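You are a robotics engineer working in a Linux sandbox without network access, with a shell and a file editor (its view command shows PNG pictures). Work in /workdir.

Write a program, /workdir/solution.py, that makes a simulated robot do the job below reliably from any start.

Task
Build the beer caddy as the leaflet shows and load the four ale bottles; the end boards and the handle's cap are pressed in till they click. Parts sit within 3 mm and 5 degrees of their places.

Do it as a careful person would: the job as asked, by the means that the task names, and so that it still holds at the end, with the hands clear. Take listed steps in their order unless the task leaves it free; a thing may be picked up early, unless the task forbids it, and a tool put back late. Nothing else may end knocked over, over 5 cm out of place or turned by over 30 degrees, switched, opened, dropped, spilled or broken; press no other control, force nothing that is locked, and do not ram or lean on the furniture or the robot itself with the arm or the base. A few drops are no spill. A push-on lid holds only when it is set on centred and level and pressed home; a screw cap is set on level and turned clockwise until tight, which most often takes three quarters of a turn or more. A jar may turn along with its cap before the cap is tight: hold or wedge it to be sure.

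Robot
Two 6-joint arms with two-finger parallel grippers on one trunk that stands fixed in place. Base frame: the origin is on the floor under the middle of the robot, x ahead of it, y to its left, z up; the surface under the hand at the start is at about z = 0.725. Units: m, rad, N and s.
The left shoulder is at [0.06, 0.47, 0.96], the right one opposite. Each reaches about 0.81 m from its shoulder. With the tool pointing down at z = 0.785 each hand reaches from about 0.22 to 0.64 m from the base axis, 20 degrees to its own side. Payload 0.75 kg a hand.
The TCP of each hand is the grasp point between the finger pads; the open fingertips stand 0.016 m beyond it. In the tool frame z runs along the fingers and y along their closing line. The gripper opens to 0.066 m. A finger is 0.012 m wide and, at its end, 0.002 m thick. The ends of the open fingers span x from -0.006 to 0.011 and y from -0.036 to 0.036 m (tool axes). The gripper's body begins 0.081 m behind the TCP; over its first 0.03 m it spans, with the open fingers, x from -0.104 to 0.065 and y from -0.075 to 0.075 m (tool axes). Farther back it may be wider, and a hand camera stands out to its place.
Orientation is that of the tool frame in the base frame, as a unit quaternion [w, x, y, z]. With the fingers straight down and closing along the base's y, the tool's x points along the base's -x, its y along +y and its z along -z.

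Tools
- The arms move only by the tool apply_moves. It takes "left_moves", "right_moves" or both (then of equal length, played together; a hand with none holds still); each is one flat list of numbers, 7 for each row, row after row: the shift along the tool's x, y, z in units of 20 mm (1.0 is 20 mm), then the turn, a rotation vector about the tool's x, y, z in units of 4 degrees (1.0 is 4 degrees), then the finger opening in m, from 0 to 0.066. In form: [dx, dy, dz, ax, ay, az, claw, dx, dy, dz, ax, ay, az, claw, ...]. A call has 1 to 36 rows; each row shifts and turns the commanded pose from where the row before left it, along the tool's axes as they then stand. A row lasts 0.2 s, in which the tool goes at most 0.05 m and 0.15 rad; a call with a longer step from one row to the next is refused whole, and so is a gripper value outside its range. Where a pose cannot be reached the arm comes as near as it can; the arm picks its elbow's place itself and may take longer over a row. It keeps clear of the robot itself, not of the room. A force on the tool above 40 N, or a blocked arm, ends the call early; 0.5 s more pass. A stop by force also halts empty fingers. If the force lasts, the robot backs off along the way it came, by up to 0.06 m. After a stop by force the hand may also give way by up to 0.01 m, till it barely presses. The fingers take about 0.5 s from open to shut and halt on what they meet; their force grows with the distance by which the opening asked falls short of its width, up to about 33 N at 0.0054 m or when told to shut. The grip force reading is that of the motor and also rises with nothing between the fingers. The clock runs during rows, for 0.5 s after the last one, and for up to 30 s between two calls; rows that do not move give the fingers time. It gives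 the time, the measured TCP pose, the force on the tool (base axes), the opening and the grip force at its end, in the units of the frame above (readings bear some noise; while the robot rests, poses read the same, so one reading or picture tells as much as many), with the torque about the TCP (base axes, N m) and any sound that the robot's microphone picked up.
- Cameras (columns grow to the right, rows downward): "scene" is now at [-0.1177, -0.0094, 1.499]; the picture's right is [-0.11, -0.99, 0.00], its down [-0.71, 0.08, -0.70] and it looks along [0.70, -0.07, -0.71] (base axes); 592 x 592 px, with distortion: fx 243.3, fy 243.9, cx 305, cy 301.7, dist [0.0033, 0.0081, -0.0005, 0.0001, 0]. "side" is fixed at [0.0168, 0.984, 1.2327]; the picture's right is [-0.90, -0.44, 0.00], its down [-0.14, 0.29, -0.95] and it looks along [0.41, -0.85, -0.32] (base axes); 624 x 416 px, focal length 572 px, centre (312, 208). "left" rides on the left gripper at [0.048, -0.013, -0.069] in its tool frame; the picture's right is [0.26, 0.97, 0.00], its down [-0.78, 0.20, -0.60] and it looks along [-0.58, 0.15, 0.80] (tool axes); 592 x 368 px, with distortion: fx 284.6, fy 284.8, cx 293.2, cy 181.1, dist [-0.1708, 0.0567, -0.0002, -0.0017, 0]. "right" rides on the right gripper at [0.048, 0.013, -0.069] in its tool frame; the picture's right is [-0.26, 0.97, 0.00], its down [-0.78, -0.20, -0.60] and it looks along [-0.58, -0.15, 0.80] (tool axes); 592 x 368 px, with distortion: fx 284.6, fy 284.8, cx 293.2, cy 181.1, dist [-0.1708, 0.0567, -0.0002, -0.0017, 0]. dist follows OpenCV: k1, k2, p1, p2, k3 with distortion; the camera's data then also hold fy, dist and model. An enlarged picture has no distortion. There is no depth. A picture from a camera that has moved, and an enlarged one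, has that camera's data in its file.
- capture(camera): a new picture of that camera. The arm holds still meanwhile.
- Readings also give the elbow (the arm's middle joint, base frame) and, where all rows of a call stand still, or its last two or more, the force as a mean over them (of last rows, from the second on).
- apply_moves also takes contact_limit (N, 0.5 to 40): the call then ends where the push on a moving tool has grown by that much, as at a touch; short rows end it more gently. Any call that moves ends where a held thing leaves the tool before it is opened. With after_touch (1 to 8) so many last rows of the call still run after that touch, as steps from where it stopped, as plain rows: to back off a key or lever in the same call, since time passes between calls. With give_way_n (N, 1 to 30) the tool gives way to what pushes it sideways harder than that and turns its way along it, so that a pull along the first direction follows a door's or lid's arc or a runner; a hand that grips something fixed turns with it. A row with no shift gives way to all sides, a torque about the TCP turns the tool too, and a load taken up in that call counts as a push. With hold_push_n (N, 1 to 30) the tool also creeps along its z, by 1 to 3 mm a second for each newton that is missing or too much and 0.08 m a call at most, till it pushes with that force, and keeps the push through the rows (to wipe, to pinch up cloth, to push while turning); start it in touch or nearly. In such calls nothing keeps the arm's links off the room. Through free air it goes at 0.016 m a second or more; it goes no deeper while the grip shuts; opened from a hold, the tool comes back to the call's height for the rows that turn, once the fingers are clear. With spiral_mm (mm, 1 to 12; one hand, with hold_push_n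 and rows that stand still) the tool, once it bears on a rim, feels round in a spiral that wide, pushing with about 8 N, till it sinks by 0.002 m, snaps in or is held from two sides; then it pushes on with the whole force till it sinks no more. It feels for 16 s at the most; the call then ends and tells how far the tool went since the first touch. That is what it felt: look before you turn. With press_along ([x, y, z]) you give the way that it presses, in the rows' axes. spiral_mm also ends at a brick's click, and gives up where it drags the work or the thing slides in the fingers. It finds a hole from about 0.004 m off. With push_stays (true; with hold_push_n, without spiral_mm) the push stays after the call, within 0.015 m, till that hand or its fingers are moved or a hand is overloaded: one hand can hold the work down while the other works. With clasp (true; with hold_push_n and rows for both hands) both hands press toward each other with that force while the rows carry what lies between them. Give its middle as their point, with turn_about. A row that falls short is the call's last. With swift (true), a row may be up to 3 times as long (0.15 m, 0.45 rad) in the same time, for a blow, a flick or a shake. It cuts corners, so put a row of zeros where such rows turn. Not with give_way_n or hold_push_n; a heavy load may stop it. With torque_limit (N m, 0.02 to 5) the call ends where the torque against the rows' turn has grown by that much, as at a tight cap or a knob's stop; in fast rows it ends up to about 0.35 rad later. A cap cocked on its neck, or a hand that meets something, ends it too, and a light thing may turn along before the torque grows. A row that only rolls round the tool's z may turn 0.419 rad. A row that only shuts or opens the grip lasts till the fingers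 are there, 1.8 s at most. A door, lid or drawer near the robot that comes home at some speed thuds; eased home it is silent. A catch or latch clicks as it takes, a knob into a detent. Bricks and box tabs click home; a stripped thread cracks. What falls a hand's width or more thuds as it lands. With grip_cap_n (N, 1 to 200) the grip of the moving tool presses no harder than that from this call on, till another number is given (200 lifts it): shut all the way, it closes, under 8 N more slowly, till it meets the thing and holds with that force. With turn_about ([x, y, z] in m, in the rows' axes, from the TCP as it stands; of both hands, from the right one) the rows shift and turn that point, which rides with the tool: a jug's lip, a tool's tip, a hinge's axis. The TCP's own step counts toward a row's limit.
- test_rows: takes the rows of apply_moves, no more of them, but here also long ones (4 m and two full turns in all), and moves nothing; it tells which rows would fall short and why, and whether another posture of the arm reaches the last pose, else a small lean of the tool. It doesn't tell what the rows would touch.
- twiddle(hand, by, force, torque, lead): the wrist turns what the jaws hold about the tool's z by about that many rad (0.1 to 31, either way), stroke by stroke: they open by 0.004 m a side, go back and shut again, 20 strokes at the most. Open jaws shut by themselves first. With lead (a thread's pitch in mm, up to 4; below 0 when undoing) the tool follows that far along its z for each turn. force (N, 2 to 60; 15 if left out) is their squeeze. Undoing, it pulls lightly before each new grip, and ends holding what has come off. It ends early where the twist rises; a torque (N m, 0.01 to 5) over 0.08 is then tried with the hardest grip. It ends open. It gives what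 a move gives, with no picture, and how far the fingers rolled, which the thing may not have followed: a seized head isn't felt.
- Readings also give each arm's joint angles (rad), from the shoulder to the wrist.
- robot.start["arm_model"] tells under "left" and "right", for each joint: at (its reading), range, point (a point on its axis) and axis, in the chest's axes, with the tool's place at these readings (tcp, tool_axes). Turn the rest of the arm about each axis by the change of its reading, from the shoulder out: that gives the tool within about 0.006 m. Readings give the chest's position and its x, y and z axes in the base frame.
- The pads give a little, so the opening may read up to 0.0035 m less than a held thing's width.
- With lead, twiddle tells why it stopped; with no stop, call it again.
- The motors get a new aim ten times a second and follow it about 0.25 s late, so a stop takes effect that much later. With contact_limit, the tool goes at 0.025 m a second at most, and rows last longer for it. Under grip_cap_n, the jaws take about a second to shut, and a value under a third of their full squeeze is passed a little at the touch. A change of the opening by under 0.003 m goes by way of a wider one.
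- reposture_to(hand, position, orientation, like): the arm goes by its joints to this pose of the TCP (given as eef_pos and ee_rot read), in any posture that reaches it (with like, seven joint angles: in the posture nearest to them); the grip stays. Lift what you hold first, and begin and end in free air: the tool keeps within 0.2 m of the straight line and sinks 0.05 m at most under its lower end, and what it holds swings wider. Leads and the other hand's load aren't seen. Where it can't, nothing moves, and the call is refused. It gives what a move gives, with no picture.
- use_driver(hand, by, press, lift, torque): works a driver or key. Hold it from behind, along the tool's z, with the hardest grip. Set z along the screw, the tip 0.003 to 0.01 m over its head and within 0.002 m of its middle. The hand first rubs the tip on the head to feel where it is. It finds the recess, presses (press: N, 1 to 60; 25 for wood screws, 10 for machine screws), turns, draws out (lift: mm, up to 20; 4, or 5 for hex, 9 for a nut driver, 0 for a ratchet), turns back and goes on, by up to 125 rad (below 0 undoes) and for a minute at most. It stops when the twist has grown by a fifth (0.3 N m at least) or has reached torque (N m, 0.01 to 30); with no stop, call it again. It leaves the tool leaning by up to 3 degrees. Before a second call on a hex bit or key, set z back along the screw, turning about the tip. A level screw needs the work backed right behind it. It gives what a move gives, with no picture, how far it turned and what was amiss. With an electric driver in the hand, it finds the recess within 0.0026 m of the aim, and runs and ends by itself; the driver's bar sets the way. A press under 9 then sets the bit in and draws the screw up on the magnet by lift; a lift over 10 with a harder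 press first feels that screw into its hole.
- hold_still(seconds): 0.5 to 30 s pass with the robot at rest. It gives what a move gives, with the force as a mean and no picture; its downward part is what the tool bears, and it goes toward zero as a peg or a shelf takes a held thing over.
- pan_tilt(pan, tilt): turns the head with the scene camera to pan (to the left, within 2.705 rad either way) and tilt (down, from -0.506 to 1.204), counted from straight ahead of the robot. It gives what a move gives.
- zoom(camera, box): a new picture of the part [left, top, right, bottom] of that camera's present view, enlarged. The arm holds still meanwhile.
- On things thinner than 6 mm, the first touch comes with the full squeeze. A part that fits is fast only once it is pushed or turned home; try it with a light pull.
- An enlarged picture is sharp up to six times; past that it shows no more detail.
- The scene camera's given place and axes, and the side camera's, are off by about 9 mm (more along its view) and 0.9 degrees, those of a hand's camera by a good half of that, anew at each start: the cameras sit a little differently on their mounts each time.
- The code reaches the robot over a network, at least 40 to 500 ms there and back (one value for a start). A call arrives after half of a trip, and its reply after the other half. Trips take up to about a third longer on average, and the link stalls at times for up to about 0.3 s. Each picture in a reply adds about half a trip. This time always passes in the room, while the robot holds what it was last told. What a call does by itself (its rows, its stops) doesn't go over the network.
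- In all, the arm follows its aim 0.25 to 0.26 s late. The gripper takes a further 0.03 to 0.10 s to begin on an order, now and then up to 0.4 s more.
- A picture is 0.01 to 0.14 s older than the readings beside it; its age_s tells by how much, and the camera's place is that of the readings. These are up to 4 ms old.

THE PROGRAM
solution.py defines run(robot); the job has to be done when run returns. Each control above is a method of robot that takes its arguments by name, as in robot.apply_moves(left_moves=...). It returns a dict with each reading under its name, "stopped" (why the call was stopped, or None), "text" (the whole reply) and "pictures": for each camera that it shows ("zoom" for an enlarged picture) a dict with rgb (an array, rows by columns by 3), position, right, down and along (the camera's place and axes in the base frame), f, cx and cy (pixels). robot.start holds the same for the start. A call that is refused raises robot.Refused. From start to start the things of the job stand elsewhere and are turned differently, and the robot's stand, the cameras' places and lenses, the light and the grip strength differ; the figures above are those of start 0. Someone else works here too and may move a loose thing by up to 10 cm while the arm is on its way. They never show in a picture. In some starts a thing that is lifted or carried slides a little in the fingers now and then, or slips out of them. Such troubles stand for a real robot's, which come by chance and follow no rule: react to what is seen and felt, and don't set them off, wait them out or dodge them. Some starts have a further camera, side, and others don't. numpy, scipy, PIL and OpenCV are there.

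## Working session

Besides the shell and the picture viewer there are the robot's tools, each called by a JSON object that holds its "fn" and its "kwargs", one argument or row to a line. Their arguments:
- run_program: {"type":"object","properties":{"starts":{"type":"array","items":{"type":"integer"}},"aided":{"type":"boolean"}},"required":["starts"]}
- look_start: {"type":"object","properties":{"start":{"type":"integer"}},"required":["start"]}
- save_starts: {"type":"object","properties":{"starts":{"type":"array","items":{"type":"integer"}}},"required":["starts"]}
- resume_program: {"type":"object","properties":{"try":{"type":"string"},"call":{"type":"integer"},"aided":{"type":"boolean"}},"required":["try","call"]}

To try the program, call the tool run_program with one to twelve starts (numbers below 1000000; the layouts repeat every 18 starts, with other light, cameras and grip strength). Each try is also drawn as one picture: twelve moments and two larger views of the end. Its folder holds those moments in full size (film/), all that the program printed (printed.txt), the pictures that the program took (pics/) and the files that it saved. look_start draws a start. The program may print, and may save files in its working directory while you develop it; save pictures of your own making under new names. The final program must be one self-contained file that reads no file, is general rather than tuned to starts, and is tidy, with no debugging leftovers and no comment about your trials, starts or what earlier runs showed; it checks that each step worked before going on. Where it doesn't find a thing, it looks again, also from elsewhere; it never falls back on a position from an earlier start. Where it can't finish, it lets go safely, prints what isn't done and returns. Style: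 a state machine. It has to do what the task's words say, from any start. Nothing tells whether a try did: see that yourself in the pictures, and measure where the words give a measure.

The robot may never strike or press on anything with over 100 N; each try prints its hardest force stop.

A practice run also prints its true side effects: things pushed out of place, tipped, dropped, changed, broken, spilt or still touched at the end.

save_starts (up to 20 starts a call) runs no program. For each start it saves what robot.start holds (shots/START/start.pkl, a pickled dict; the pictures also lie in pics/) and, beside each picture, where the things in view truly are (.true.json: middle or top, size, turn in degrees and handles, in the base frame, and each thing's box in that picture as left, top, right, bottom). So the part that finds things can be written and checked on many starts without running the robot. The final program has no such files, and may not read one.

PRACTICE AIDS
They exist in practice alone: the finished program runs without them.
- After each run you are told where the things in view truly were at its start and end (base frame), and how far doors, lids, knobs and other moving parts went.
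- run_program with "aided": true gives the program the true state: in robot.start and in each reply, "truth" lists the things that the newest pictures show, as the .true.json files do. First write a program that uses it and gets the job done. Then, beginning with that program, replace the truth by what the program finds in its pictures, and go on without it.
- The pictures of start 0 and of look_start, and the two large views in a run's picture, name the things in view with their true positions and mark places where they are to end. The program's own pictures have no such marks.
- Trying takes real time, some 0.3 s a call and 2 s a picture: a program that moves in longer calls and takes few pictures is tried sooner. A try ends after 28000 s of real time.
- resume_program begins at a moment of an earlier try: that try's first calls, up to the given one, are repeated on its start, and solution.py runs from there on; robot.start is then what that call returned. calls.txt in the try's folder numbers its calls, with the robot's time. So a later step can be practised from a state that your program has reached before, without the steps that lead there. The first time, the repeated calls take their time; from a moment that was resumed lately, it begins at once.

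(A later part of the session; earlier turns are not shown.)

```bash
cd /workdir; cat src/f_arm.py src/i_plan.py
```

```text
# ---------------------------------------------------------------- the arms

class Setback(Exception):
    """A step did not work."""


class Obstacles:
    """Hulls and balls that an arm has to keep clear of."""

    def __init__(self, hulls, balls=()):
        self.hulls = [np.float32(hull) for hull in hulls]
        self.planes = np.vstack(self.hulls)
        self.starts = np.cumsum([0] + [len(hull) for hull in hulls[:-1]])
        self.balls = np.reshape(balls, (-1, 4))

    def gaps(self, balls):
        """The free space round each ball, up to 5 cm."""
        centres, radii = np.float32(balls[..., :3].reshape(-1, 3)), balls[..., 3].ravel()
        gaps = radii + 0.05
        low, high = centres.min(0), centres.max(0)
        nearest = np.minimum(self.planes[:, :3] * low, self.planes[:, :3] * high).sum(1) + self.planes[:, 3]
        for hull, least in zip(self.hulls, np.maximum.reduceat(nearest, self.starts)):
            if least < 0.09:
                gaps = np.minimum(gaps, (hull[:, :3] @ centres.T + hull[:, 3:]).max(0))
        near = self.balls[((self.balls[:, :3] > low - 0.13) & (self.balls[:, :3] < high + 0.13)).all(1)]
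        if len(near):
            gaps = np.minimum(gaps, (cdist(centres, near[:, :3]) - near[:, 3]).min(1))
        return (gaps - radii).reshape(balls.shape[:-1])


class Route:
    """A free way between two postures: random trees grow from both till they meet.

    Near its ends the way may be as tight as the ends are. A heavy load is kept level.
    """

    def __init__(self, arm, ends, obstacles, hand, load):
        self.arm, self.ends, self.obstacles, self.hand = arm, np.array(ends), obstacles, hand
        self.weight, self.random = WEIGHTS[load.name] if load else 0, arm.scene.belief.random
        self.level = self.weight > 1
        self.anchors = arm.balls(self.ends, hand)
        self.tight = np.minimum(obstacles.gaps(self.anchors) - 3 * MM, 6 * MM)
        self.least_slack, self.margin = min(arm.linkage.slack(self.ends, self.weight).min() - 0.01, 0), 0

    def advance(self, a, b):
        """The free postures at the start of the leg from a to b, and whether that is all of it."""
        fine = self.arm.leg(a, b, 0.018, self.level)
        sound = ((self.arm.linkage.slack(fine, self.weight) > self.least_slack)
                 & (np.abs(np.diff([a, *fine], axis=0)).max(1) < 0.25))
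        for first in range(0, len(fine), 12):
            balls = self.arm.balls(fine[first:first + 12], self.hand)
            away = np.linalg.norm(balls[:, None] - self.anchors, axis=3)
            needed = np.minimum((self.tight + 0.12 * away).min(1), self.margin)
            free = sound[first:first + 12] & (self.obstacles.gaps(balls) >= needed).all(1)
            if not free.all():
                return fine[:first + free.argmin()], False
        return fine, True

    def sample(self, tree, scatter):
        """A posture near the tree or near the straight way."""
        random = self.random
        for _ in range(30):
            a, b = self.arm.pose_at(np.array([tree[random.integers(len(tree))][-1], self.ends[random.integers(2)]]))
            T = blend(a, b, random.uniform() ** 2) @ shift(-random.uniform(0, 0.08) * Z * (random.uniform() < 0.3))
            T[:3, :3] = rot(random.normal(0, 4 * scatter * random.uniform(), 3) * (Z if self.level else 1)) @ T[:3, :3]
            T[:3, 3] += scatter * (random.normal(size=3) * random.uniform() + random.uniform(0, 2) * Z)
            q = self.arm.posture(T)
            if self.arm.linkage.slack(q, self.weight) > 0.03:
                break
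        return q

    def extend(self, tree, goal):
        """Grows the tree, a list of ways from its root, toward a posture; tells whether it got there."""
        way = tree[np.argmin(np.square(np.array([way[-1] for way in tree]) - goal) @ [4, 4, 2, 1, 1, 0.5])]
        free, arrived = self.advance(way[-1], goal)
        if arrived or len(free) > 3:
            tree.append(way + [goal if arrived else free[-2]])
        return arrived

    def shortened(self, way):
        corners = [way.pop(0)]
        while way:
            farthest = next((k for k in range(len(way) - 1, 0, -1) if self.advance(corners[-1], way[k])[1]), 0)
            corners.append(way[farthest])
            way = way[farthest + 1:]
        return corners

    def find(self):
        trees = [[self.ends[0]]], [[self.ends[1]]]
        for count in range(1000):
            self.margin = np.interp(count, (60, 300), (0.022, 0.009))
            tree, other = trees[::(-1) ** count]
            size = len(tree)
            if count == 300:
                for corner in self.arm.last_way:
                    self.extend(tree, corner)
            elif count:
                self.extend(tree, self.sample(tree, np.interp(count, (0, 150), (0.04, 0.14))))
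            if (not count or len(tree) > size) and self.extend(other, tree[-1][-1]):
                corners = self.arm.last_way = self.shortened(trees[0][-1] + trees[1][-1][-2::-1])
                pace = np.interp(self.weight, (0, 2, 5), (0.03, 0.02, 0.012))
                legs = [self.arm.leg(a, b, pace, self.level) for a, b in zip(corners, corners[1:])]
                return [*np.vstack(legs), self.ends[1], self.ends[1]]
        return None


class Arm:
    """One arm with its camera. Postures are joint readings; poses are true ones, as believed.

    The joints are soft, so every command leads the wanted posture by what weight, friction and
    the wanted push take away from it.
    """

    PLAY = spread_of(0.6, 0.08)
    STIFFNESS = np.array([50, 260, 240, 60, 95, 25])
    FRICTION = np.array([3.5, 10, 5.5, 3, 3, 5]) * 1e-3
    SHIVER = np.outer([*np.linspace(3.6, 1, 12) * (-1) ** np.arange(12), 0, 0], [3, 13, -10, 4, 5, 6]) * 1e-3

    def __init__(self, scene, side):
        start, belief = scene.robot.start, scene.belief
        self.scene, self.side, self.held, self.claw = scene, side, None, OPEN
        self.slop, self.bound_for, self.last_way = 0.02, [], []
        self.linkage = Linkage(start["arm_model"][side])
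        self.root = shift(self.linkage.shoulder + start["chest position"])
        outward = np.sign(self.root[1, 3])
        self.home = pose(rot(-0.4 * outward * Z) @ rot(2.9 * Y), (0.35, 0.39 * outward, 1.06))
        self.shoulder = Frame(belief, None, self.root, spread_of((6, 4, 2), 0.3))
        self.joints = Joints(belief, self.shoulder, self.linkage, np.array([0.7, 0.7, 0.7, 2.5, 3, 5]) * DEG)
        self.tool = Frame(belief, self.joints, np.eye(4), self.PLAY)
        self.fingers = Part(belief, "fingers", None, self.tool, spread=spread_of(0.5, 0.5))
        self.note(start)
        self.restart(self.root @ self.linkage.tool(self.q + self.droop(self.q)))
        picture = start["pictures"][side]
        self.mount = inv(self.reading) @ lens_pose(picture)
        self.camera = Camera(belief, side, picture, self.tool, self.mount, spread_of(4, 0.4))

    def restart(self, command):
        self.command, self.aim, self.thrust, self.settled = command, self.q, np.zeros(6), 0

    def note(self, reply):
        w, *axis = reply[self.side + "_ee_rot"]
        self.read(pose(rot(unit(axis) * 2 * np.arctan2(norm(axis), w)), reply[self.side + "_eef_pos"]))
        self.width = reply[self.side + "_gripper_width"]
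        self.fingers.shape = finger_shape(round(self.width, 3))

    def read(self, reading):
        self.reading, self.q = reading, self.linkage.solve(inv(self.root) @ reading)
        kept = np.exp(-norm(self.q - self.joints.read))
        self.tool.fade(kept, self.PLAY)
        self.tool.T = blend(np.eye(4), self.tool.T, kept)
        self.joints.read = self.q
        self.joints.correct(0)

    def posture(self, T):
        return self.linkage.solve(inv(self.shoulder.T) @ T @ inv(self.tool.T)) - self.joints.offsets

    def pose_at(self, q):
        return self.shoulder.T @ self.linkage.tool(q + self.joints.offsets) @ self.tool.T

    def bringing(self, T):
        """The tool's pose that brings the held part to T."""
        return T @ inv(self.held.T)

    def hand(self):
        if self.held:
            return np.vstack([hand_balls(self.width), moved(self.held.shape.balls, self.held.T)])
        return hand_balls(self.claw)

    def balls(self, postures, hand):
        """Balls round the forearm and the hand, for each posture."""
        _, _, elbow, wrist, _, _, tool = self.linkage.links(postures + self.joints.offsets)
        along = np.linspace(0, 1, 9)[:, None]
        forearm = elbow[:, None, :3, 3] * (1 - along) + wrist[:, None, :3, 3] * along
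        centres = np.concatenate([forearm, hand[:, :3] @ tool[:, :3, :3].swapaxes(1, 2) + tool[:, None, :3, 3]], 1)
        radii = np.broadcast_to(np.r_[np.full(9, 0.042), hand[:, 3] + self.slop], centres.shape[:2])
        return np.dstack([apply(self.shoulder.T, centres), radii])

    def hulls(self):
        """What the arm hides from a camera."""
        links = self.linkage.links(self.q + self.joints.offsets)
        return (placed(GRIPPER.hulls + self.fingers.shape.hulls, self.shoulder.T @ links[6])
                + placed(FOREARM.hulls, self.shoulder.T @ links[4]))

    def clearance(self, postures, obstacles, hand):
        """The least free space in each posture; negative where the arm can't take it."""
        gaps = np.full(len(postures), -1.0)
        within = np.flatnonzero(self.linkage.slack(postures) > 0)
        for first in range(0, len(within), 60):
            some = within[first:first + 60]
            gaps[some] = obstacles.gaps(self.balls(postures[some], hand)).min(1)
        return gaps

    def give(self, q, *loads):
        """How far the joints yield to loads, each a link, a point on it and the force that it exerts."""
        frames = np.array(self.linkage.links(q))
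        axes, torques = frames[np.arange(6), :3, Linkage.AXES], np.zeros(6)
        for link, point, force in loads:
            levers = apply(frames[link], point) - frames[:link, :3, 3]
            torques[:link] += (axes[:link] * (levers @ skew(force))).sum(1)
        return torques * self.linkage.signs / self.STIFFNESS

    def droop(self, q):
        loads = [(link, ZERO, weight * Z) for link, weight in Linkage.WEIGHTS.items()]
        if self.held:
            loads.append((6, apply(self.held.T, self.held.shape.middle()), WEIGHTS[self.held.name] * Z))
        return self.give(q, *loads)

    def rows(self, postures):
        """The rows that take the command through these postures."""
        rows = []
        for T in self.root @ self.linkage.tool(np.array([q + self.droop(q) for q in postures])):
            step = twist_of(inv(self.command) @ T)
            step /= max(1, norm(step[:3]) / 0.049, norm(step[3:]) / 0.148)
            rows.append([*step[:3] / 0.02, *step[3:] / (4 * DEG), self.claw])
            self.command = self.command @ nudge(step)
        return rows

    def follow(self, postures):
        self.aim, self.thrust = postures[-1], np.zeros(6)
        self.scene.play({self: self.rows(postures)})

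    def leg(self, a, b, pace, straight):
        """Postures from a to b that start and end gently; pace is the tool's way in a row."""
        A, B = self.linkage.tool(a), self.linkage.tool(b)
        way = max(norm(A[:3, 3] - B[:3, 3]), 0.36 * angle_between(A, B))
        shares = ramp(max(way / pace, np.abs(a - b).max() / 0.11))
        if not straight:
            return a + np.outer(shares, b - a)
        return self.linkage.solve(np.array([blend(A, B, share) for share in shares]))

    def stroke(self, T, *pushes, pace=0.005, dwell=2):
        """Rows for a slow straight move to T that builds up pushes, each a point of the tool and a force."""
        q = self.posture(T)
        path = self.leg(self.aim, q, pace, True)
        if self.linkage.slack(path).min() < -0.095:
            raise Setback(f"the {self.side} arm can't reach")
        thrust = self.give(q, *[(6, point, force) for point, force in pushes])
        path += np.linspace(self.thrust, thrust, len(path) + 1)[1:]
        path += self.FRICTION * np.tanh((q + thrust - self.q) / 0.004)
        self.aim, self.thrust = q, thrust
        return self.rows([*path] + [path[-1]] * dwell + [q + thrust] * bool(dwell))

    def glide(self, T, *pushes, pace=0.005):
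        self.scene.play({self: self.stroke(T, *pushes, pace=pace)})

    def settle(self, T):
        """Brings the tool to rest at T in free air; a dying shiver frees the joints from their friction."""
        for _ in range(3):
            q = self.posture(T)
            self.follow([*self.leg(self.aim, q, 0.012, True), *(q + self.SHIVER)])
            self.settled += 1
            shown = self.root @ self.linkage.tool(self.q + self.droop(self.q))
            self.command = blend(self.command, shown, max(1 / self.settled, 0.4))
            if self.miss(T) < 2 * MM:
                break

    def miss(self, T):
        return norm(twist_of(inv(T) @ self.tool.world()) * [1, 1, 1, 0.1, 0.1, 0.1])

    def grip(self, opening):
        self.claw = opening
        self.scene.play({self: self.rows([self.aim + self.thrust] * 5)})

    def travel(self, T):
        postures = Route(self, (self.aim, self.posture(T)), self.scene.obstacles(self), self.hand(), self.held).find()
        if postures is None:
            raise Setback(f"the {self.side} arm has no free way")
        self.follow(postures)

    def back_off(self, by):
        self.glide(self.pose_at(self.aim) @ shift(-by * Z), pace=0.008)

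    def retire(self):
        if not self.held and self.miss(self.home) > 0.05:
            self.travel(self.home)


# ---------------------------------------------------------------- grips and plans

LIFTS = dict(base=0.025, board=0.06, slat=0.045, handle=0.04, cap=0.03, bottle=0.03)


@dataclasses.dataclass
class Grips:
    """Tool poses on a part, what each costs, the part's width there, and how far to open and stand back."""
    poses: np.ndarray
    costs: np.ndarray
    width: float
    opening: float
    back: float

    def swept(self, grip):
        """Balls round the open hand on its way to a grip."""
        hand = hand_balls(self.opening)
        return np.vstack([moved(hand, grip @ shift(-back * Z)) for back in (0, self.back / 2, self.back)])


def pinches(name, width, opening, closings, down, spots, tilts, cost, reach=0, back=40):
    """Grips at each spot, with the tool tilted about the closing line, either way round."""
    poses, costs = [], []
    for closing, spot, tilt, flip in itertools.product(closings, spots, tilts, (1, -1)):
        along = rot(tilt * DEG * closing) @ down
        axes = np.array([np.cross(flip * closing, along), flip * closing, along])
        poses.append(pose(axes.T, np.array(spot) * MM) @ shift((-2.7 * MM, 0, -reach * MM)))
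        costs.append(cost(*spot, abs(tilt)))
    grips = Grips(np.array(poses), np.array(costs), width * MM, opening * MM, back * MM)
    if name is None:
        return grips
    free = Obstacles(SHAPES[name].hulls).gaps(np.array([grips.swept(grip) for grip in poses])).min(1) > 1.5 * MM
    return dataclasses.replace(grips, poses=grips.poses[free], costs=grips.costs[free])


GRIPS = dict(
    base=pinches(None, 46, 62, unit([(41, 35, 0), (-41, 35, 0)]), -Z, [(0, 0, 14)], range(-30, 31, 10),
                 lambda x, y, z, tilt: tilt / 60, reach=16),
    board=pinches("board", 12, 28, [Y], -Z, [(0, 0, 160)] + [(side * x, 0, z) for side in (1, -1)
                                                            for x, z in ((12, 155), (25, 140), (42, 112))],
                  range(-90, 91, 15), lambda x, y, z, tilt: abs(x) / 40 + tilt / 300, back=70),
    slat=pinches("slat", 8, 26, [X], -Z, [(0, y, 31) for y in range(-60, 61, 15)], range(-70, 71, 10),
                 lambda x, y, z, tilt: abs(y) / 60 + tilt / 300, reach=3),
    handle=pinches("handle", 30, 48, [X], Z, [(0, 0, -6)], range(20, 101, 10),
                   lambda x, y, z, tilt: abs(tilt - 60) / 200, reach=4),
    cap=pinches("cap", 30, 48, [X], -Z, [(0, 0, 11)], range(0, 51, 10),
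                lambda x, y, z, tilt: tilt / 200, reach=9),
    bottle=pinches("bottle", 26, 46, [X], -Z, [(0, 0, 160), (0, 0, 184), (0, 0, 199)], range(20, 81, 10),
                   lambda x, y, z, tilt: abs(tilt - 55) / 100 + abs(z - 184) / 50, reach=5, back=50))
POKES = pinches(None, 0, 5, [X], Z, [(0, 0, -13.2)], range(0, 41, 10), lambda x, y, z, tilt: tilt / 40, reach=16.5)


@dataclasses.dataclass
class Berth:
    """Where a part is to go or lies: equally good poses on a host, and the hand's way in, as shifts from them."""
    host: Part
    seats: np.ndarray
    entry: list

    def axes(self):
        return self.host.world() if self.host else np.eye(4)

    def world(self, seat, offset=ZERO):
        return self.axes() @ shift(offset) @ seat

    def gate(self, seat):
        return self.world(seat, self.entry[0])


@dataclasses.dataclass
class Hold:
    """An arm's grip on a part that stands at a pose."""
    arm: Arm
    grip: np.ndarray
    at: np.ndarray

    def posture(self, offset=ZERO):
        return self.arm.posture(shift(offset) @ self.at @ self.grip)


@dataclasses.dataclass
class Plan:
    """One hold, or two with a handover between them, and the seat that the last one gets to."""
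    cost: float
    holds: list
    seat: np.ndarray


class Planner:
    """Finds the holds that take one part from where it is to a berth."""

    HANDOVER_COST = 1.5

    def __init__(self, scene, part, berth, ignore=(), grips=None):
        self.scene, self.part, self.berth, self.grips = scene, part, berth, grips or GRIPS[part.name]
        self.obstacles = scene.obstacles(ignore=[part, *ignore])
        self.holder, self.lift = scene.holder(part), LIFTS[part.name] * Z

    def strain(self, arm, berth, grips):
        """How awkward each grip is at each seat and on the way in; infinite where it can't be done."""
        hand = hand_balls(self.grips.opening)
        tools = [berth.world(berth.seats, offset)[:, None] @ grips for offset in berth.entry]
        weights = [[WEIGHTS[self.part.name]]] * len(tools) + [[0], [0]]
        tools += [tools[-1] @ shift(-back * Z) for back in (self.grips.back / 2, self.grips.back)]
        postures = arm.posture(np.reshape(tools, (len(tools), -1, 4, 4)))
        slack = arm.linkage.slack(postures, np.array(weights)).min(0)
        least_slack, least_gap = (0, -2 * MM) if arm is self.holder else (0.03, 0)
        gaps = np.where((slack > least_slack) & (np.ptp(postures, axis=0).max(1) < 1.5), 1.0, -1.0)
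        for some in postures:
            alive = gaps > least_gap
            gaps[alive] = np.minimum(gaps[alive], arm.clearance(some[alive], self.obstacles, hand))
        costs = (8 * np.maximum(0.55 - slack, 0) ** 2 + 15 * np.maximum(0.2 - slack, 0)
                 + 0.15 * np.abs(postures[0, :, 3]) + 2 * np.maximum(1 - gaps / 0.02, 0) ** 2)
        return np.where(gaps > least_gap, costs, np.inf).reshape(len(berth.seats), -1)

    def takings(self, arm):
        """The poses of the part, the grips that the arm can take on it and the cost of each pair."""
        if self.holder:
            poses, grips = self.part.world()[None], inv(self.part.T)[None]
            costs = np.full((1, 1), 0 if arm is self.holder else np.inf)
        else:
            poses, grips = self.part.world() @ SYMMETRIES[self.part.name], self.grips.poses
            costs = 0.7 * self.strain(arm, Berth(None, poses, [self.lift, ZERO]), grips) + self.grips.costs
        usable = np.isfinite(costs).any(0)
        return poses, grips[usable], costs[:, usable]

    def passable(self, hold, goal, offset=ZERO):
        hand = np.vstack([hand_balls(self.grips.width), moved(self.part.shape.balls, inv(hold.grip))])
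        ends = hold.posture(offset), hold.arm.posture(goal @ hold.grip)
        return Route(hold.arm, ends, self.obstacles, hand, self.part).find()

    def transit(self, arm, starts, goals, grips):
        """What it costs to carry the part from each start to each goal with each grip."""
        change = arm.posture(starts[:, None] @ grips)[:, None] - arm.posture(goals[:, None] @ grips)
        return 0.1 * np.linalg.norm(change, axis=3) + 5 * np.maximum(np.abs(change[..., 3] + change[..., 5]) - 3, 0)

    def direct(self, arm, poses, grips, taking):
        """The plans in which the arm does it all."""
        seats = self.berth.seats
        costs = (taking[:, None] + self.transit(arm, poses, self.berth.gate(seats), grips)
                 + 1.5 * self.strain(arm, self.berth, grips))
        for grip, cost in zip(grips, np.moveaxis(costs, 2, 0)):
            start, seat = np.unravel_index(cost.argmin(), cost.shape)
            yield Plan(cost.min(), [Hold(arm, grip, poses[start])], seats[seat])

    def meetings(self):
        """Upright poses of the part in free air between the arms."""
        random, shape = self.scene.belief.random, self.part.shape
        upright = self.berth.world(self.berth.seats[0])[:3, :3]
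        poses = np.array([pose(rot(random.uniform(0, 2 * np.pi) * Z) @ upright,
                               random.uniform((0.22, -0.06, 0.9), (0.38, 0.06, 1.06))) @ shift(-shape.middle())
                          for _ in range(300)])
        room = self.obstacles.gaps(np.array([moved(shape.balls, T) for T in poses])).min(1)
        return Berth(None, poses[np.argsort(-np.minimum(room, 0.04), kind="stable")[:60]], [ZERO])

    def relayed(self, giver, poses, grips, taking):
        """The best plans in which the giver hands the part to the other arm."""
        taker, meeting, seats, plans = self.scene.other(giver), self.meetings(), self.berth.seats, []
        putting = 1.5 * self.strain(taker, self.berth, self.grips.poses) + 2 * self.grips.costs
        usable = np.isfinite(putting).any(0)
        if not usable.any():
            return plans
        seconds = self.grips.poses[usable]
        giving = (taking[:, None] + self.transit(giver, poses, meeting.seats, grips)
                  + 0.5 * self.strain(giver, meeting, grips))
        getting = (putting[:, None, usable] + self.transit(taker, self.berth.gate(seats), meeting.seats, seconds)
                   + 0.5 * self.strain(taker, meeting, seconds))
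        passing = giving.min(0)[:, :, None] + getting.min(0)[:, None]
        costs = passing.min(0) + self.HANDOVER_COST
        for depth, least in ((0, 0.025), (-0.04, 0.06), (-0.1, 0.09)):
            costs[cdist(grips @ [0, 0, depth, 1], seconds @ [0, 0, depth, 1]) < least] = np.inf
        for first, second in zip(*np.unravel_index(np.argsort(costs, None)[:400], costs.shape)):
            if np.isinf(costs[first, second]) or len(plans) == 20:
                break
            gap = ball_gap(self.grips.swept(grips[first]), self.grips.swept(seconds[second]))
            if gap > 0.006:
                place = passing[:, first, second].argmin()
                holds = [Hold(giver, grips[first], poses[giving[:, place, first].argmin()]),
                         Hold(taker, seconds[second], meeting.seats[place])]
                plans.append(Plan(costs[first, second] + 100 * max(0.016 - gap, 0), holds,
                                  seats[getting[:, place, second].argmin()]))
        return plans

    def workable(self, plans):
        """The cheapest of the plans that has a free way."""
        for plan in sorted(plans, key=lambda plan: plan.cost)[:4]:
            goals = [hold.at for hold in plan.holds[1:]] + [self.berth.gate(plan.seat)]
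            offsets = ZERO if self.holder else self.lift, ZERO
            if np.isfinite(plan.cost) and all(map(self.passable, plan.holds, goals, offsets)):
                return plan
        return None

    def best(self):
        takings = [(arm, *self.takings(arm)) for arm in self.scene.arms]
        takings = [taking for taking in takings if len(taking[2])]
        directs = [plan for taking in takings for plan in self.direct(*taking)]
        easy = self.workable([plan for plan in directs if plan.cost < 2 * self.HANDOVER_COST])
        if easy:
            return easy
        relays = [plan for taking in takings for plan in self.relayed(*taking)]
        groups = sorted((directs, relays), key=lambda plans: min((plan.cost for plan in plans), default=0))
        return self.workable(groups[0]) or self.workable(groups[1])
```

```bash
cd /workdir; cat src/j_skill.py
```

```text
# ---------------------------------------------------------------- moving one part

HANDLE_SEAT = pose(rot(np.pi / 2 * X), (0, 0.088, 0.195))
CAP_ON_HANDLE = shift(0.181 * Z)


class Transfer:
    """Takes one part to its berth; this plain kind sets it down on the bench.

    A depth is the part's distance from its seat along OUT. PROBES are the points that lead the way in.
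    """

    OUT, ENTRY, PROBES = Z, [28 * Z, ZERO], [ZERO]
    TOLERANCE = 12 * MM

    def __init__(self, scene, title, part, host, seat):
        self.scene, self.title, self.part, self.host, self.seat = scene, title, part, host, seat
        self.berth = Berth(host, seat @ SYMMETRIES[part.name], list(np.array(self.entry()) * MM))
        self.grips, self.cost, self.holds, self.cameras = GRIPS[part.name], np.inf, [], []
        self.lead, self.out = np.mean(self.PROBES, 0), np.array(self.OUT)

    def entry(self):
        return self.ENTRY

    @property
    def arm(self):
        return self.scene.holder(self.part)

    def plan(self, ignore=()):
        plan = Planner(self.scene, self.part, self.berth, ignore).best()
        if plan:
            self.cost, self.holds, self.seat = plan.cost, plan.holds, plan.seat
        return bool(plan)

    def is_between_fingers(self, arm):
        return -6 * MM < arm.width - self.grips.width < 4 * MM

    def close_on(self, hold):
        """Goes to the part, makes sure that it is still there and shuts the fingers on it."""
        scene, part, arm = self.scene, self.part, hold.arm
        part.relabel(hold.at)
        expected, ready = part.middle(), hold.grip @ shift(-self.grips.back * Z)
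        arm.claw = self.grips.opening
        arm.travel(part.world() @ ready)
        scene.unsettle(part, 1, 0.5)
        if not scene.look(arm.camera, part).all() and not scene.look(scene.head, part).all():
            raise Setback(f"the {part.name} is no longer seen where it was")
        if norm(part.middle() - expected) > 0.015:
            raise Setback(f"the {part.name} has moved")
        arm.settle(part.world() @ ready)
        arm.glide(part.world() @ hold.grip)
        if arm.miss(part.world() @ hold.grip) > 2.5 * MM:
            arm.glide(part.world() @ hold.grip)
        arm.grip(0)
        if not self.is_between_fingers(arm):
            raise Setback(f"the fingers shut to {arm.width / MM:.0f} mm, not on the {part.name}")

    def seize(self, arm):
        self.part.attach(arm.tool)
        self.part.loosen(spread_of((1.5, 2, 1.5), 2.5), inv(self.part.T))
        arm.held = self.part

    def let_go(self, arm):
        arm.held, arm.thrust = None, np.zeros(6)
        arm.grip(self.grips.opening)

    def grasp(self):
        arm = self.holds[0].arm
        self.scene.other(arm).retire()
        self.close_on(self.holds[0])
        self.seize(arm)
        arm.glide(shift(LIFTS[self.part.name] * Z) @ arm.pose_at(arm.aim), pace=0.006)
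        self.check_hold()
        self.scene.look(arm.camera, self.part)

    def check_hold(self):
        if not self.is_between_fingers(self.arm):
            raise Setback(f"the {self.part.name} has left the fingers")

    def hand_over(self):
        scene, giver, hold = self.scene, self.arm, self.holds[1]
        giver.travel(giver.bringing(hold.at))
        self.check_hold()
        scene.unsettle(self.part, 2, 2)
        scene.look(giver.camera, self.part)
        if not scene.view(hold.arm, self.part).all():
            raise Setback(f"the {self.part.name} isn't seen in the {giver.side} hand")
        self.close_on(hold)
        self.seize(hold.arm)
        self.let_go(giver)
        giver.back_off(self.grips.back)
        giver.retire()
        self.check_hold()
        scene.look(hold.arm.camera, self.part)

    def carry(self):
        scene, arm = self.scene, self.arm
        scene.other(arm).retire()
        arm.travel(arm.bringing(self.berth.gate(self.seat)))
        self.check_hold()
        self.cameras = [arm.camera, scene.head]
        scene.unsettle(self.part, 2, 2)

    def post_lookout(self):
        """Sends the free hand to where its camera sees the part against the caddy."""
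        scene, arm, free = self.scene, self.arm, self.scene.other(self.arm)
        arm.bound_for = [arm.posture(arm.bringing(self.berth.world(self.seat, by))) for by in self.berth.entry]
        try:
            free.claw = OPEN
            focus = apply(self.part.world(), self.lead)
            free.travel(scene.vantage(free, (self.host, self.part), focus, distances=(0.2, 0.45), heights=(10, 70)))
            self.cameras = [free.camera, arm.camera, scene.head]
        finally:
            arm.bound_for = []

    def watch(self):
        """Measures the held part against the caddy."""
        self.check_hold()
        self.scene.unsettle(self.part, 0.8, 0.8)
        self.scene.unsettle(self.host, 0.5, 0.2)
        seen = np.any([self.scene.look(camera, self.host, self.part) for camera in self.cameras], 0)
        if not seen.all():
            raise Setback(f"the {self.part.name if seen[0] else 'caddy'} isn't seen where it was")

    def offsets(self):
        """Where the probes are from their seats, in the host's axes."""
        return apply(self.part.seen_from(self.host), self.PROBES) - apply(self.seat, self.PROBES)

    def depth(self):
        return (self.offsets() @ self.out).max()

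    def goal(self, depth, aside=ZERO, lean=ZERO):
        """The tool's pose that holds the part at this depth, set aside and leaning about its lead."""
        leaning = turn(lean, apply(self.seat, self.lead)) @ self.seat
        return self.arm.bringing(self.berth.world(leaning, depth * self.out + aside))

    def hover(self, depth, within, aside=ZERO, lean=ZERO):
        """Lines the part up in free air."""
        for _ in range(4):
            self.arm.settle(self.goal(depth, aside, lean))
            self.watch()
            if np.abs((self.offsets() - depth * self.out - aside) / within).max() < MM:
                break

    def bear(self, depth, force, aside=ZERO, lean=ZERO, drag=ZERO, dwell=2):
        """Rows that take the part to a depth and press it on with force, and sideways with drag."""
        axes, lead = self.berth.axes()[:3, :3], apply(self.part.T, self.lead)
        return self.arm.stroke(self.goal(depth, aside, lean), (ZERO, -force * axes @ self.out), (lead, axes @ drag),
                               pace=0.004, dwell=dwell)

    def play(self, *strokes):
        self.scene.play({self.arm: sum(strokes, [])})

    def wiggle(self, depth, force, ways, reach):
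        """Rows that rub the part to and fro on what stops it."""
        return sum([self.bear(depth, force, share * reach * way, drag=0.4 * force * np.sign(share) * way, dwell=0)
                    for way in ways for share in (1, -1)], []) + self.bear(depth, force)

    def pass_gate(self, gate, beyond, force, ways):
        """Takes the part past a narrow place at depth gate, rubbing it in where it catches."""
        self.play(self.bear(gate - beyond, 0))
        for attempt in range(6):
            self.watch()
            if self.depth() < gate - 2 * MM:
                return
            spin = rot(0.6 * attempt * self.out * (len(ways) > 2))
            self.play(self.wiggle(min(self.depth(), gate + 2 * MM) - 2 * MM, force, np.array(ways) @ spin,
                                  (1 + 0.4 * attempt) * MM))
        raise Setback(f"the {self.part.name} doesn't go in")

    def fit(self):
        for camera in self.cameras:
            self.scene.look(camera, self.part)
        self.arm.settle(self.goal(0.012))
        self.play(self.bear(0, WEIGHTS[self.part.name] + 0.5))

    def release(self):
        arm = self.arm
        self.part.attach(self.host)
        self.part.loosen(spread_of(1.5, 1.5))
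        self.let_go(arm)
        if self.host is None:
            self.part.pin(None, self.seat, spread_of((50, 50, 0.2), (0.05, 0.05, 30)))
        arm.back_off(self.grips.back)
        return arm

    def withdraw(self):
        """Takes the held part back out along its way in, if it is on that way."""
        offset, entry = self.offsets().mean(0), self.berth.entry
        depth, last = offset @ self.out, np.max(np.array(entry) @ self.out)
        if depth < last - 0.005 and norm(offset - depth * self.out) < 0.02:
            way = self.berth.axes()[:3, :3] @ self.out * (last - depth)
            self.arm.glide(shift(way) @ self.arm.tool.world())

    def is_seated(self):
        self.part.relabel(self.berth.world(self.seat))
        middle = shift(self.part.shape.middle())
        error = twist_of(inv(self.seat @ middle) @ self.part.seen_from(self.host) @ middle) * measurable(self.part)
        return norm(error[:3]) < self.TOLERANCE and norm(error[3:]) < 5 * DEG

    def check(self, arm):
        """Tells from a fresh view whether the part sits in its place."""
        parts, tried = [part for part in (self.host, self.part) if part], []
        for _ in range(3):
            if self.scene.view(arm, *parts, unlike=tried).all() and self.is_seated():
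                return True
            tried.append(arm.q)
        return False


class BoardFitting(Transfer):
    """The slot is barely wider than the board: one edge goes in first and is slid up to the wall."""

    ENTRY, PROBES = [40 * Z, ZERO], [0.04 * X, -0.04 * X]
    TOLERANCE, RIM = 3 * MM, 13 * MM

    def fit(self):
        scene, clicks = self.scene, self.scene.clicks
        self.post_lookout()
        self.watch()
        way = Y if self.arm is scene.left else -Y
        lean = 6 * DEG * np.cross(Z, way)
        for start, end in ((-2, 0.7), (-2.5, 1.5), (-3, 0), (-2, 2)):
            self.hover(self.RIM + 6 * MM, (1.2, 1.2, 3), start * MM * way, lean)
            self.play(self.bear(self.RIM, 2, start * MM * way, lean),
                      self.bear(self.RIM - MM, 2, end * MM * way, lean, 0.7 * way))
            self.play(self.bear(self.RIM - MM, 3, drag=0.5 * way), self.bear(self.RIM - 3 * MM, 4))
            for attempt in range(3):
                self.watch()
                if self.depth() < self.RIM - 2.5 * MM:
                    return self.press_home(clicks)
                if attempt < 2:
                    self.play(self.wiggle(self.RIM - 2 * MM, 3, [Y, X, Y], (1 + attempt) * MM))
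            self.arm.glide(self.goal(self.RIM + 10 * MM))
        raise Setback("the board doesn't go into its slot")

    def press_home(self, clicks):
        for force in (5, 9, 14, 20):
            if self.scene.clicks == clicks:
                self.play(self.bear(0, force, dwell=3))
        if self.scene.clicks == clicks:
            raise Setback("the board didn't click")
        self.play(self.bear(0, WEIGHTS["board"]))


class SlatFitting(Transfer):
    """The slat has to enter the boards' notches, and then its own notches have to take the boards."""

    ENTRY, PROBES = [65 * Z, ZERO], [0.082 * Y, -0.082 * Y]
    TOLERANCE = 3 * MM

    def fit(self):
        self.post_lookout()
        self.watch()
        self.hover(0.045, (1.2, 1.5, 3))
        self.pass_gate(0.0387, 0.006, 1.5, [X, Y])
        self.pass_gate(0.0183, 0.005, 1.5, [Y, X, Y])
        self.pass_gate(0.004, 0.005, 2, [Y, X])


class Prop:
    """The left hand's shut fingertips behind the handle's head."""

    def __init__(self, scene, handle):
        self.arm, self.base = scene.left, handle.parent
        berth = Berth(self.base, HANDLE_SEAT @ SYMMETRIES["handle"], [0.04 * Y, ZERO])
        costs = Planner(scene, handle, berth, grips=POKES).strain(self.arm, berth, POKES.poses) + POKES.costs
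        if np.isinf(costs.min()):
            raise Setback("the left hand can't get behind the handle")
        seat, poke = np.unravel_index(costs.argmin(), costs.shape)
        self.touch = berth.seats[seat] @ POKES.poses[poke]
        proud = handle.T[1, 3] - HANDLE_SEAT[1, 3]
        self.arm.claw = POKES.opening
        self.arm.travel(self.pose(proud + 0.03))
        self.arm.settle(self.pose(proud + 0.012))

    def pose(self, proud):
        return self.base.world() @ shift(proud * Y) @ self.touch

    def bear(self, force):
        """Rows that hold the head at the board against this force."""
        return self.arm.stroke(self.pose(0.5 * MM), (ZERO, -force * self.base.world()[:3, 1]), pace=0.003)


class HandleFitting(Transfer):
    """The rod is threaded through both holes; the last stretch is pushed with the fingertips."""

    OUT, ENTRY, PROBES = Y, [220 * Y, 100 * Y, 11 * Y], [0.18 * Z]
    TOLERANCE = 3 * MM

    def fit(self):
        self.post_lookout()
        self.watch()
        self.hover(0.2, (1, 3, 1))
        self.pass_gate(0.1806, 0.005, 1.5, round_about(Y))
        for depth in (0.13, 0.08, 0.036):
            self.play(self.bear(depth, 0))
            self.watch()
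        self.pass_gate(0.0295, 0.007, 1, round_about(Y))
        self.pass_gate(0.0166, 0.005, 1.5, round_about(Y))

    def release(self):
        arm = super().release()
        self.scene.look(arm.camera, self.host, self.part)
        prop = Prop(self.scene, self.part)
        self.scene.play({arm: prop.bear(0.5)})
        self.part.reset(self.host, self.seat, spread_of((0.5, 0.5, 2), 0.2))
        arm.back_off(POKES.back)
        return arm


class CapFitting(Transfer):
    """The right hand presses the cap on while the left one backs the handle's head."""

    OUT, ENTRY = -Y, [-40 * Y, ZERO]
    TOLERANCE, TIP = 4 * MM, 12.5 * MM
    prop = None

    def fit(self):
        scene, clicks = self.scene, self.scene.clicks
        self.post_lookout()
        self.watch()
        self.hover(self.TIP + 7 * MM, (0.7, 3, 0.7))
        self.cameras = [self.arm.camera, scene.head]
        self.prop = Prop(scene, scene.named("handle")[0])
        self.press(self.bear(self.TIP - MM, 2), 2)
        for attempt in range(7):
            self.watch()
            if self.depth() < self.TIP - 3 * MM:
                return self.press_home(clicks)
            ways = round_about(Y) @ rot(0.6 * attempt * Y)
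            self.press(self.wiggle(self.TIP - MM, 3, ways, (0.6 + 0.3 * attempt) * MM), 3)
        raise Setback("the cap doesn't go onto the handle")

    def press(self, rows, force):
        self.scene.play({self.arm: rows, self.prop.arm: self.prop.bear(force)})

    def press_home(self, clicks):
        for force in (5, 9, 14, 20):
            if self.scene.clicks == clicks:
                self.press(self.bear(0, force, dwell=3), force)
        if self.scene.clicks == clicks:
            raise Setback("the cap didn't click")
        self.press(self.bear(0, 0), 0.5)

    def release(self):
        arm = super().release()
        self.scene.play({self.prop.arm: self.prop.bear(0.5)})
        self.prop.arm.back_off(POKES.back)
        return arm


def round_about(axis):
    return np.array([rot(k * np.pi / 3 * axis) @ X for k in range(3)])


class BottleFitting(Transfer):
    """The bottle comes in over the slat and goes down between it and the handle."""

    TOLERANCE, RIM = 3 * MM, 12 * MM

    def entry(self):
        return [(40 * np.sign(self.seat[0, 3]), 0, 112), 105 * Z, 50 * Z, ZERO]

    def fit(self):
        self.post_lookout()
        self.watch()
        self.hover(0.102, (1.5, 2, 4), 0.5 * MM * np.sign(self.seat[0, 3]) * X)
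        self.play(self.bear(0.08, 0))
        self.play(self.bear(self.RIM + 6 * MM, 0))
        self.hover(self.RIM + 5 * MM, (0.8, 0.8, 3))
        self.pass_gate(self.RIM, 0.005, 1, [rot(k * np.pi / 3 * Z) @ X for k in range(3)])
        self.play(self.bear(0, WEIGHTS["bottle"]))
```

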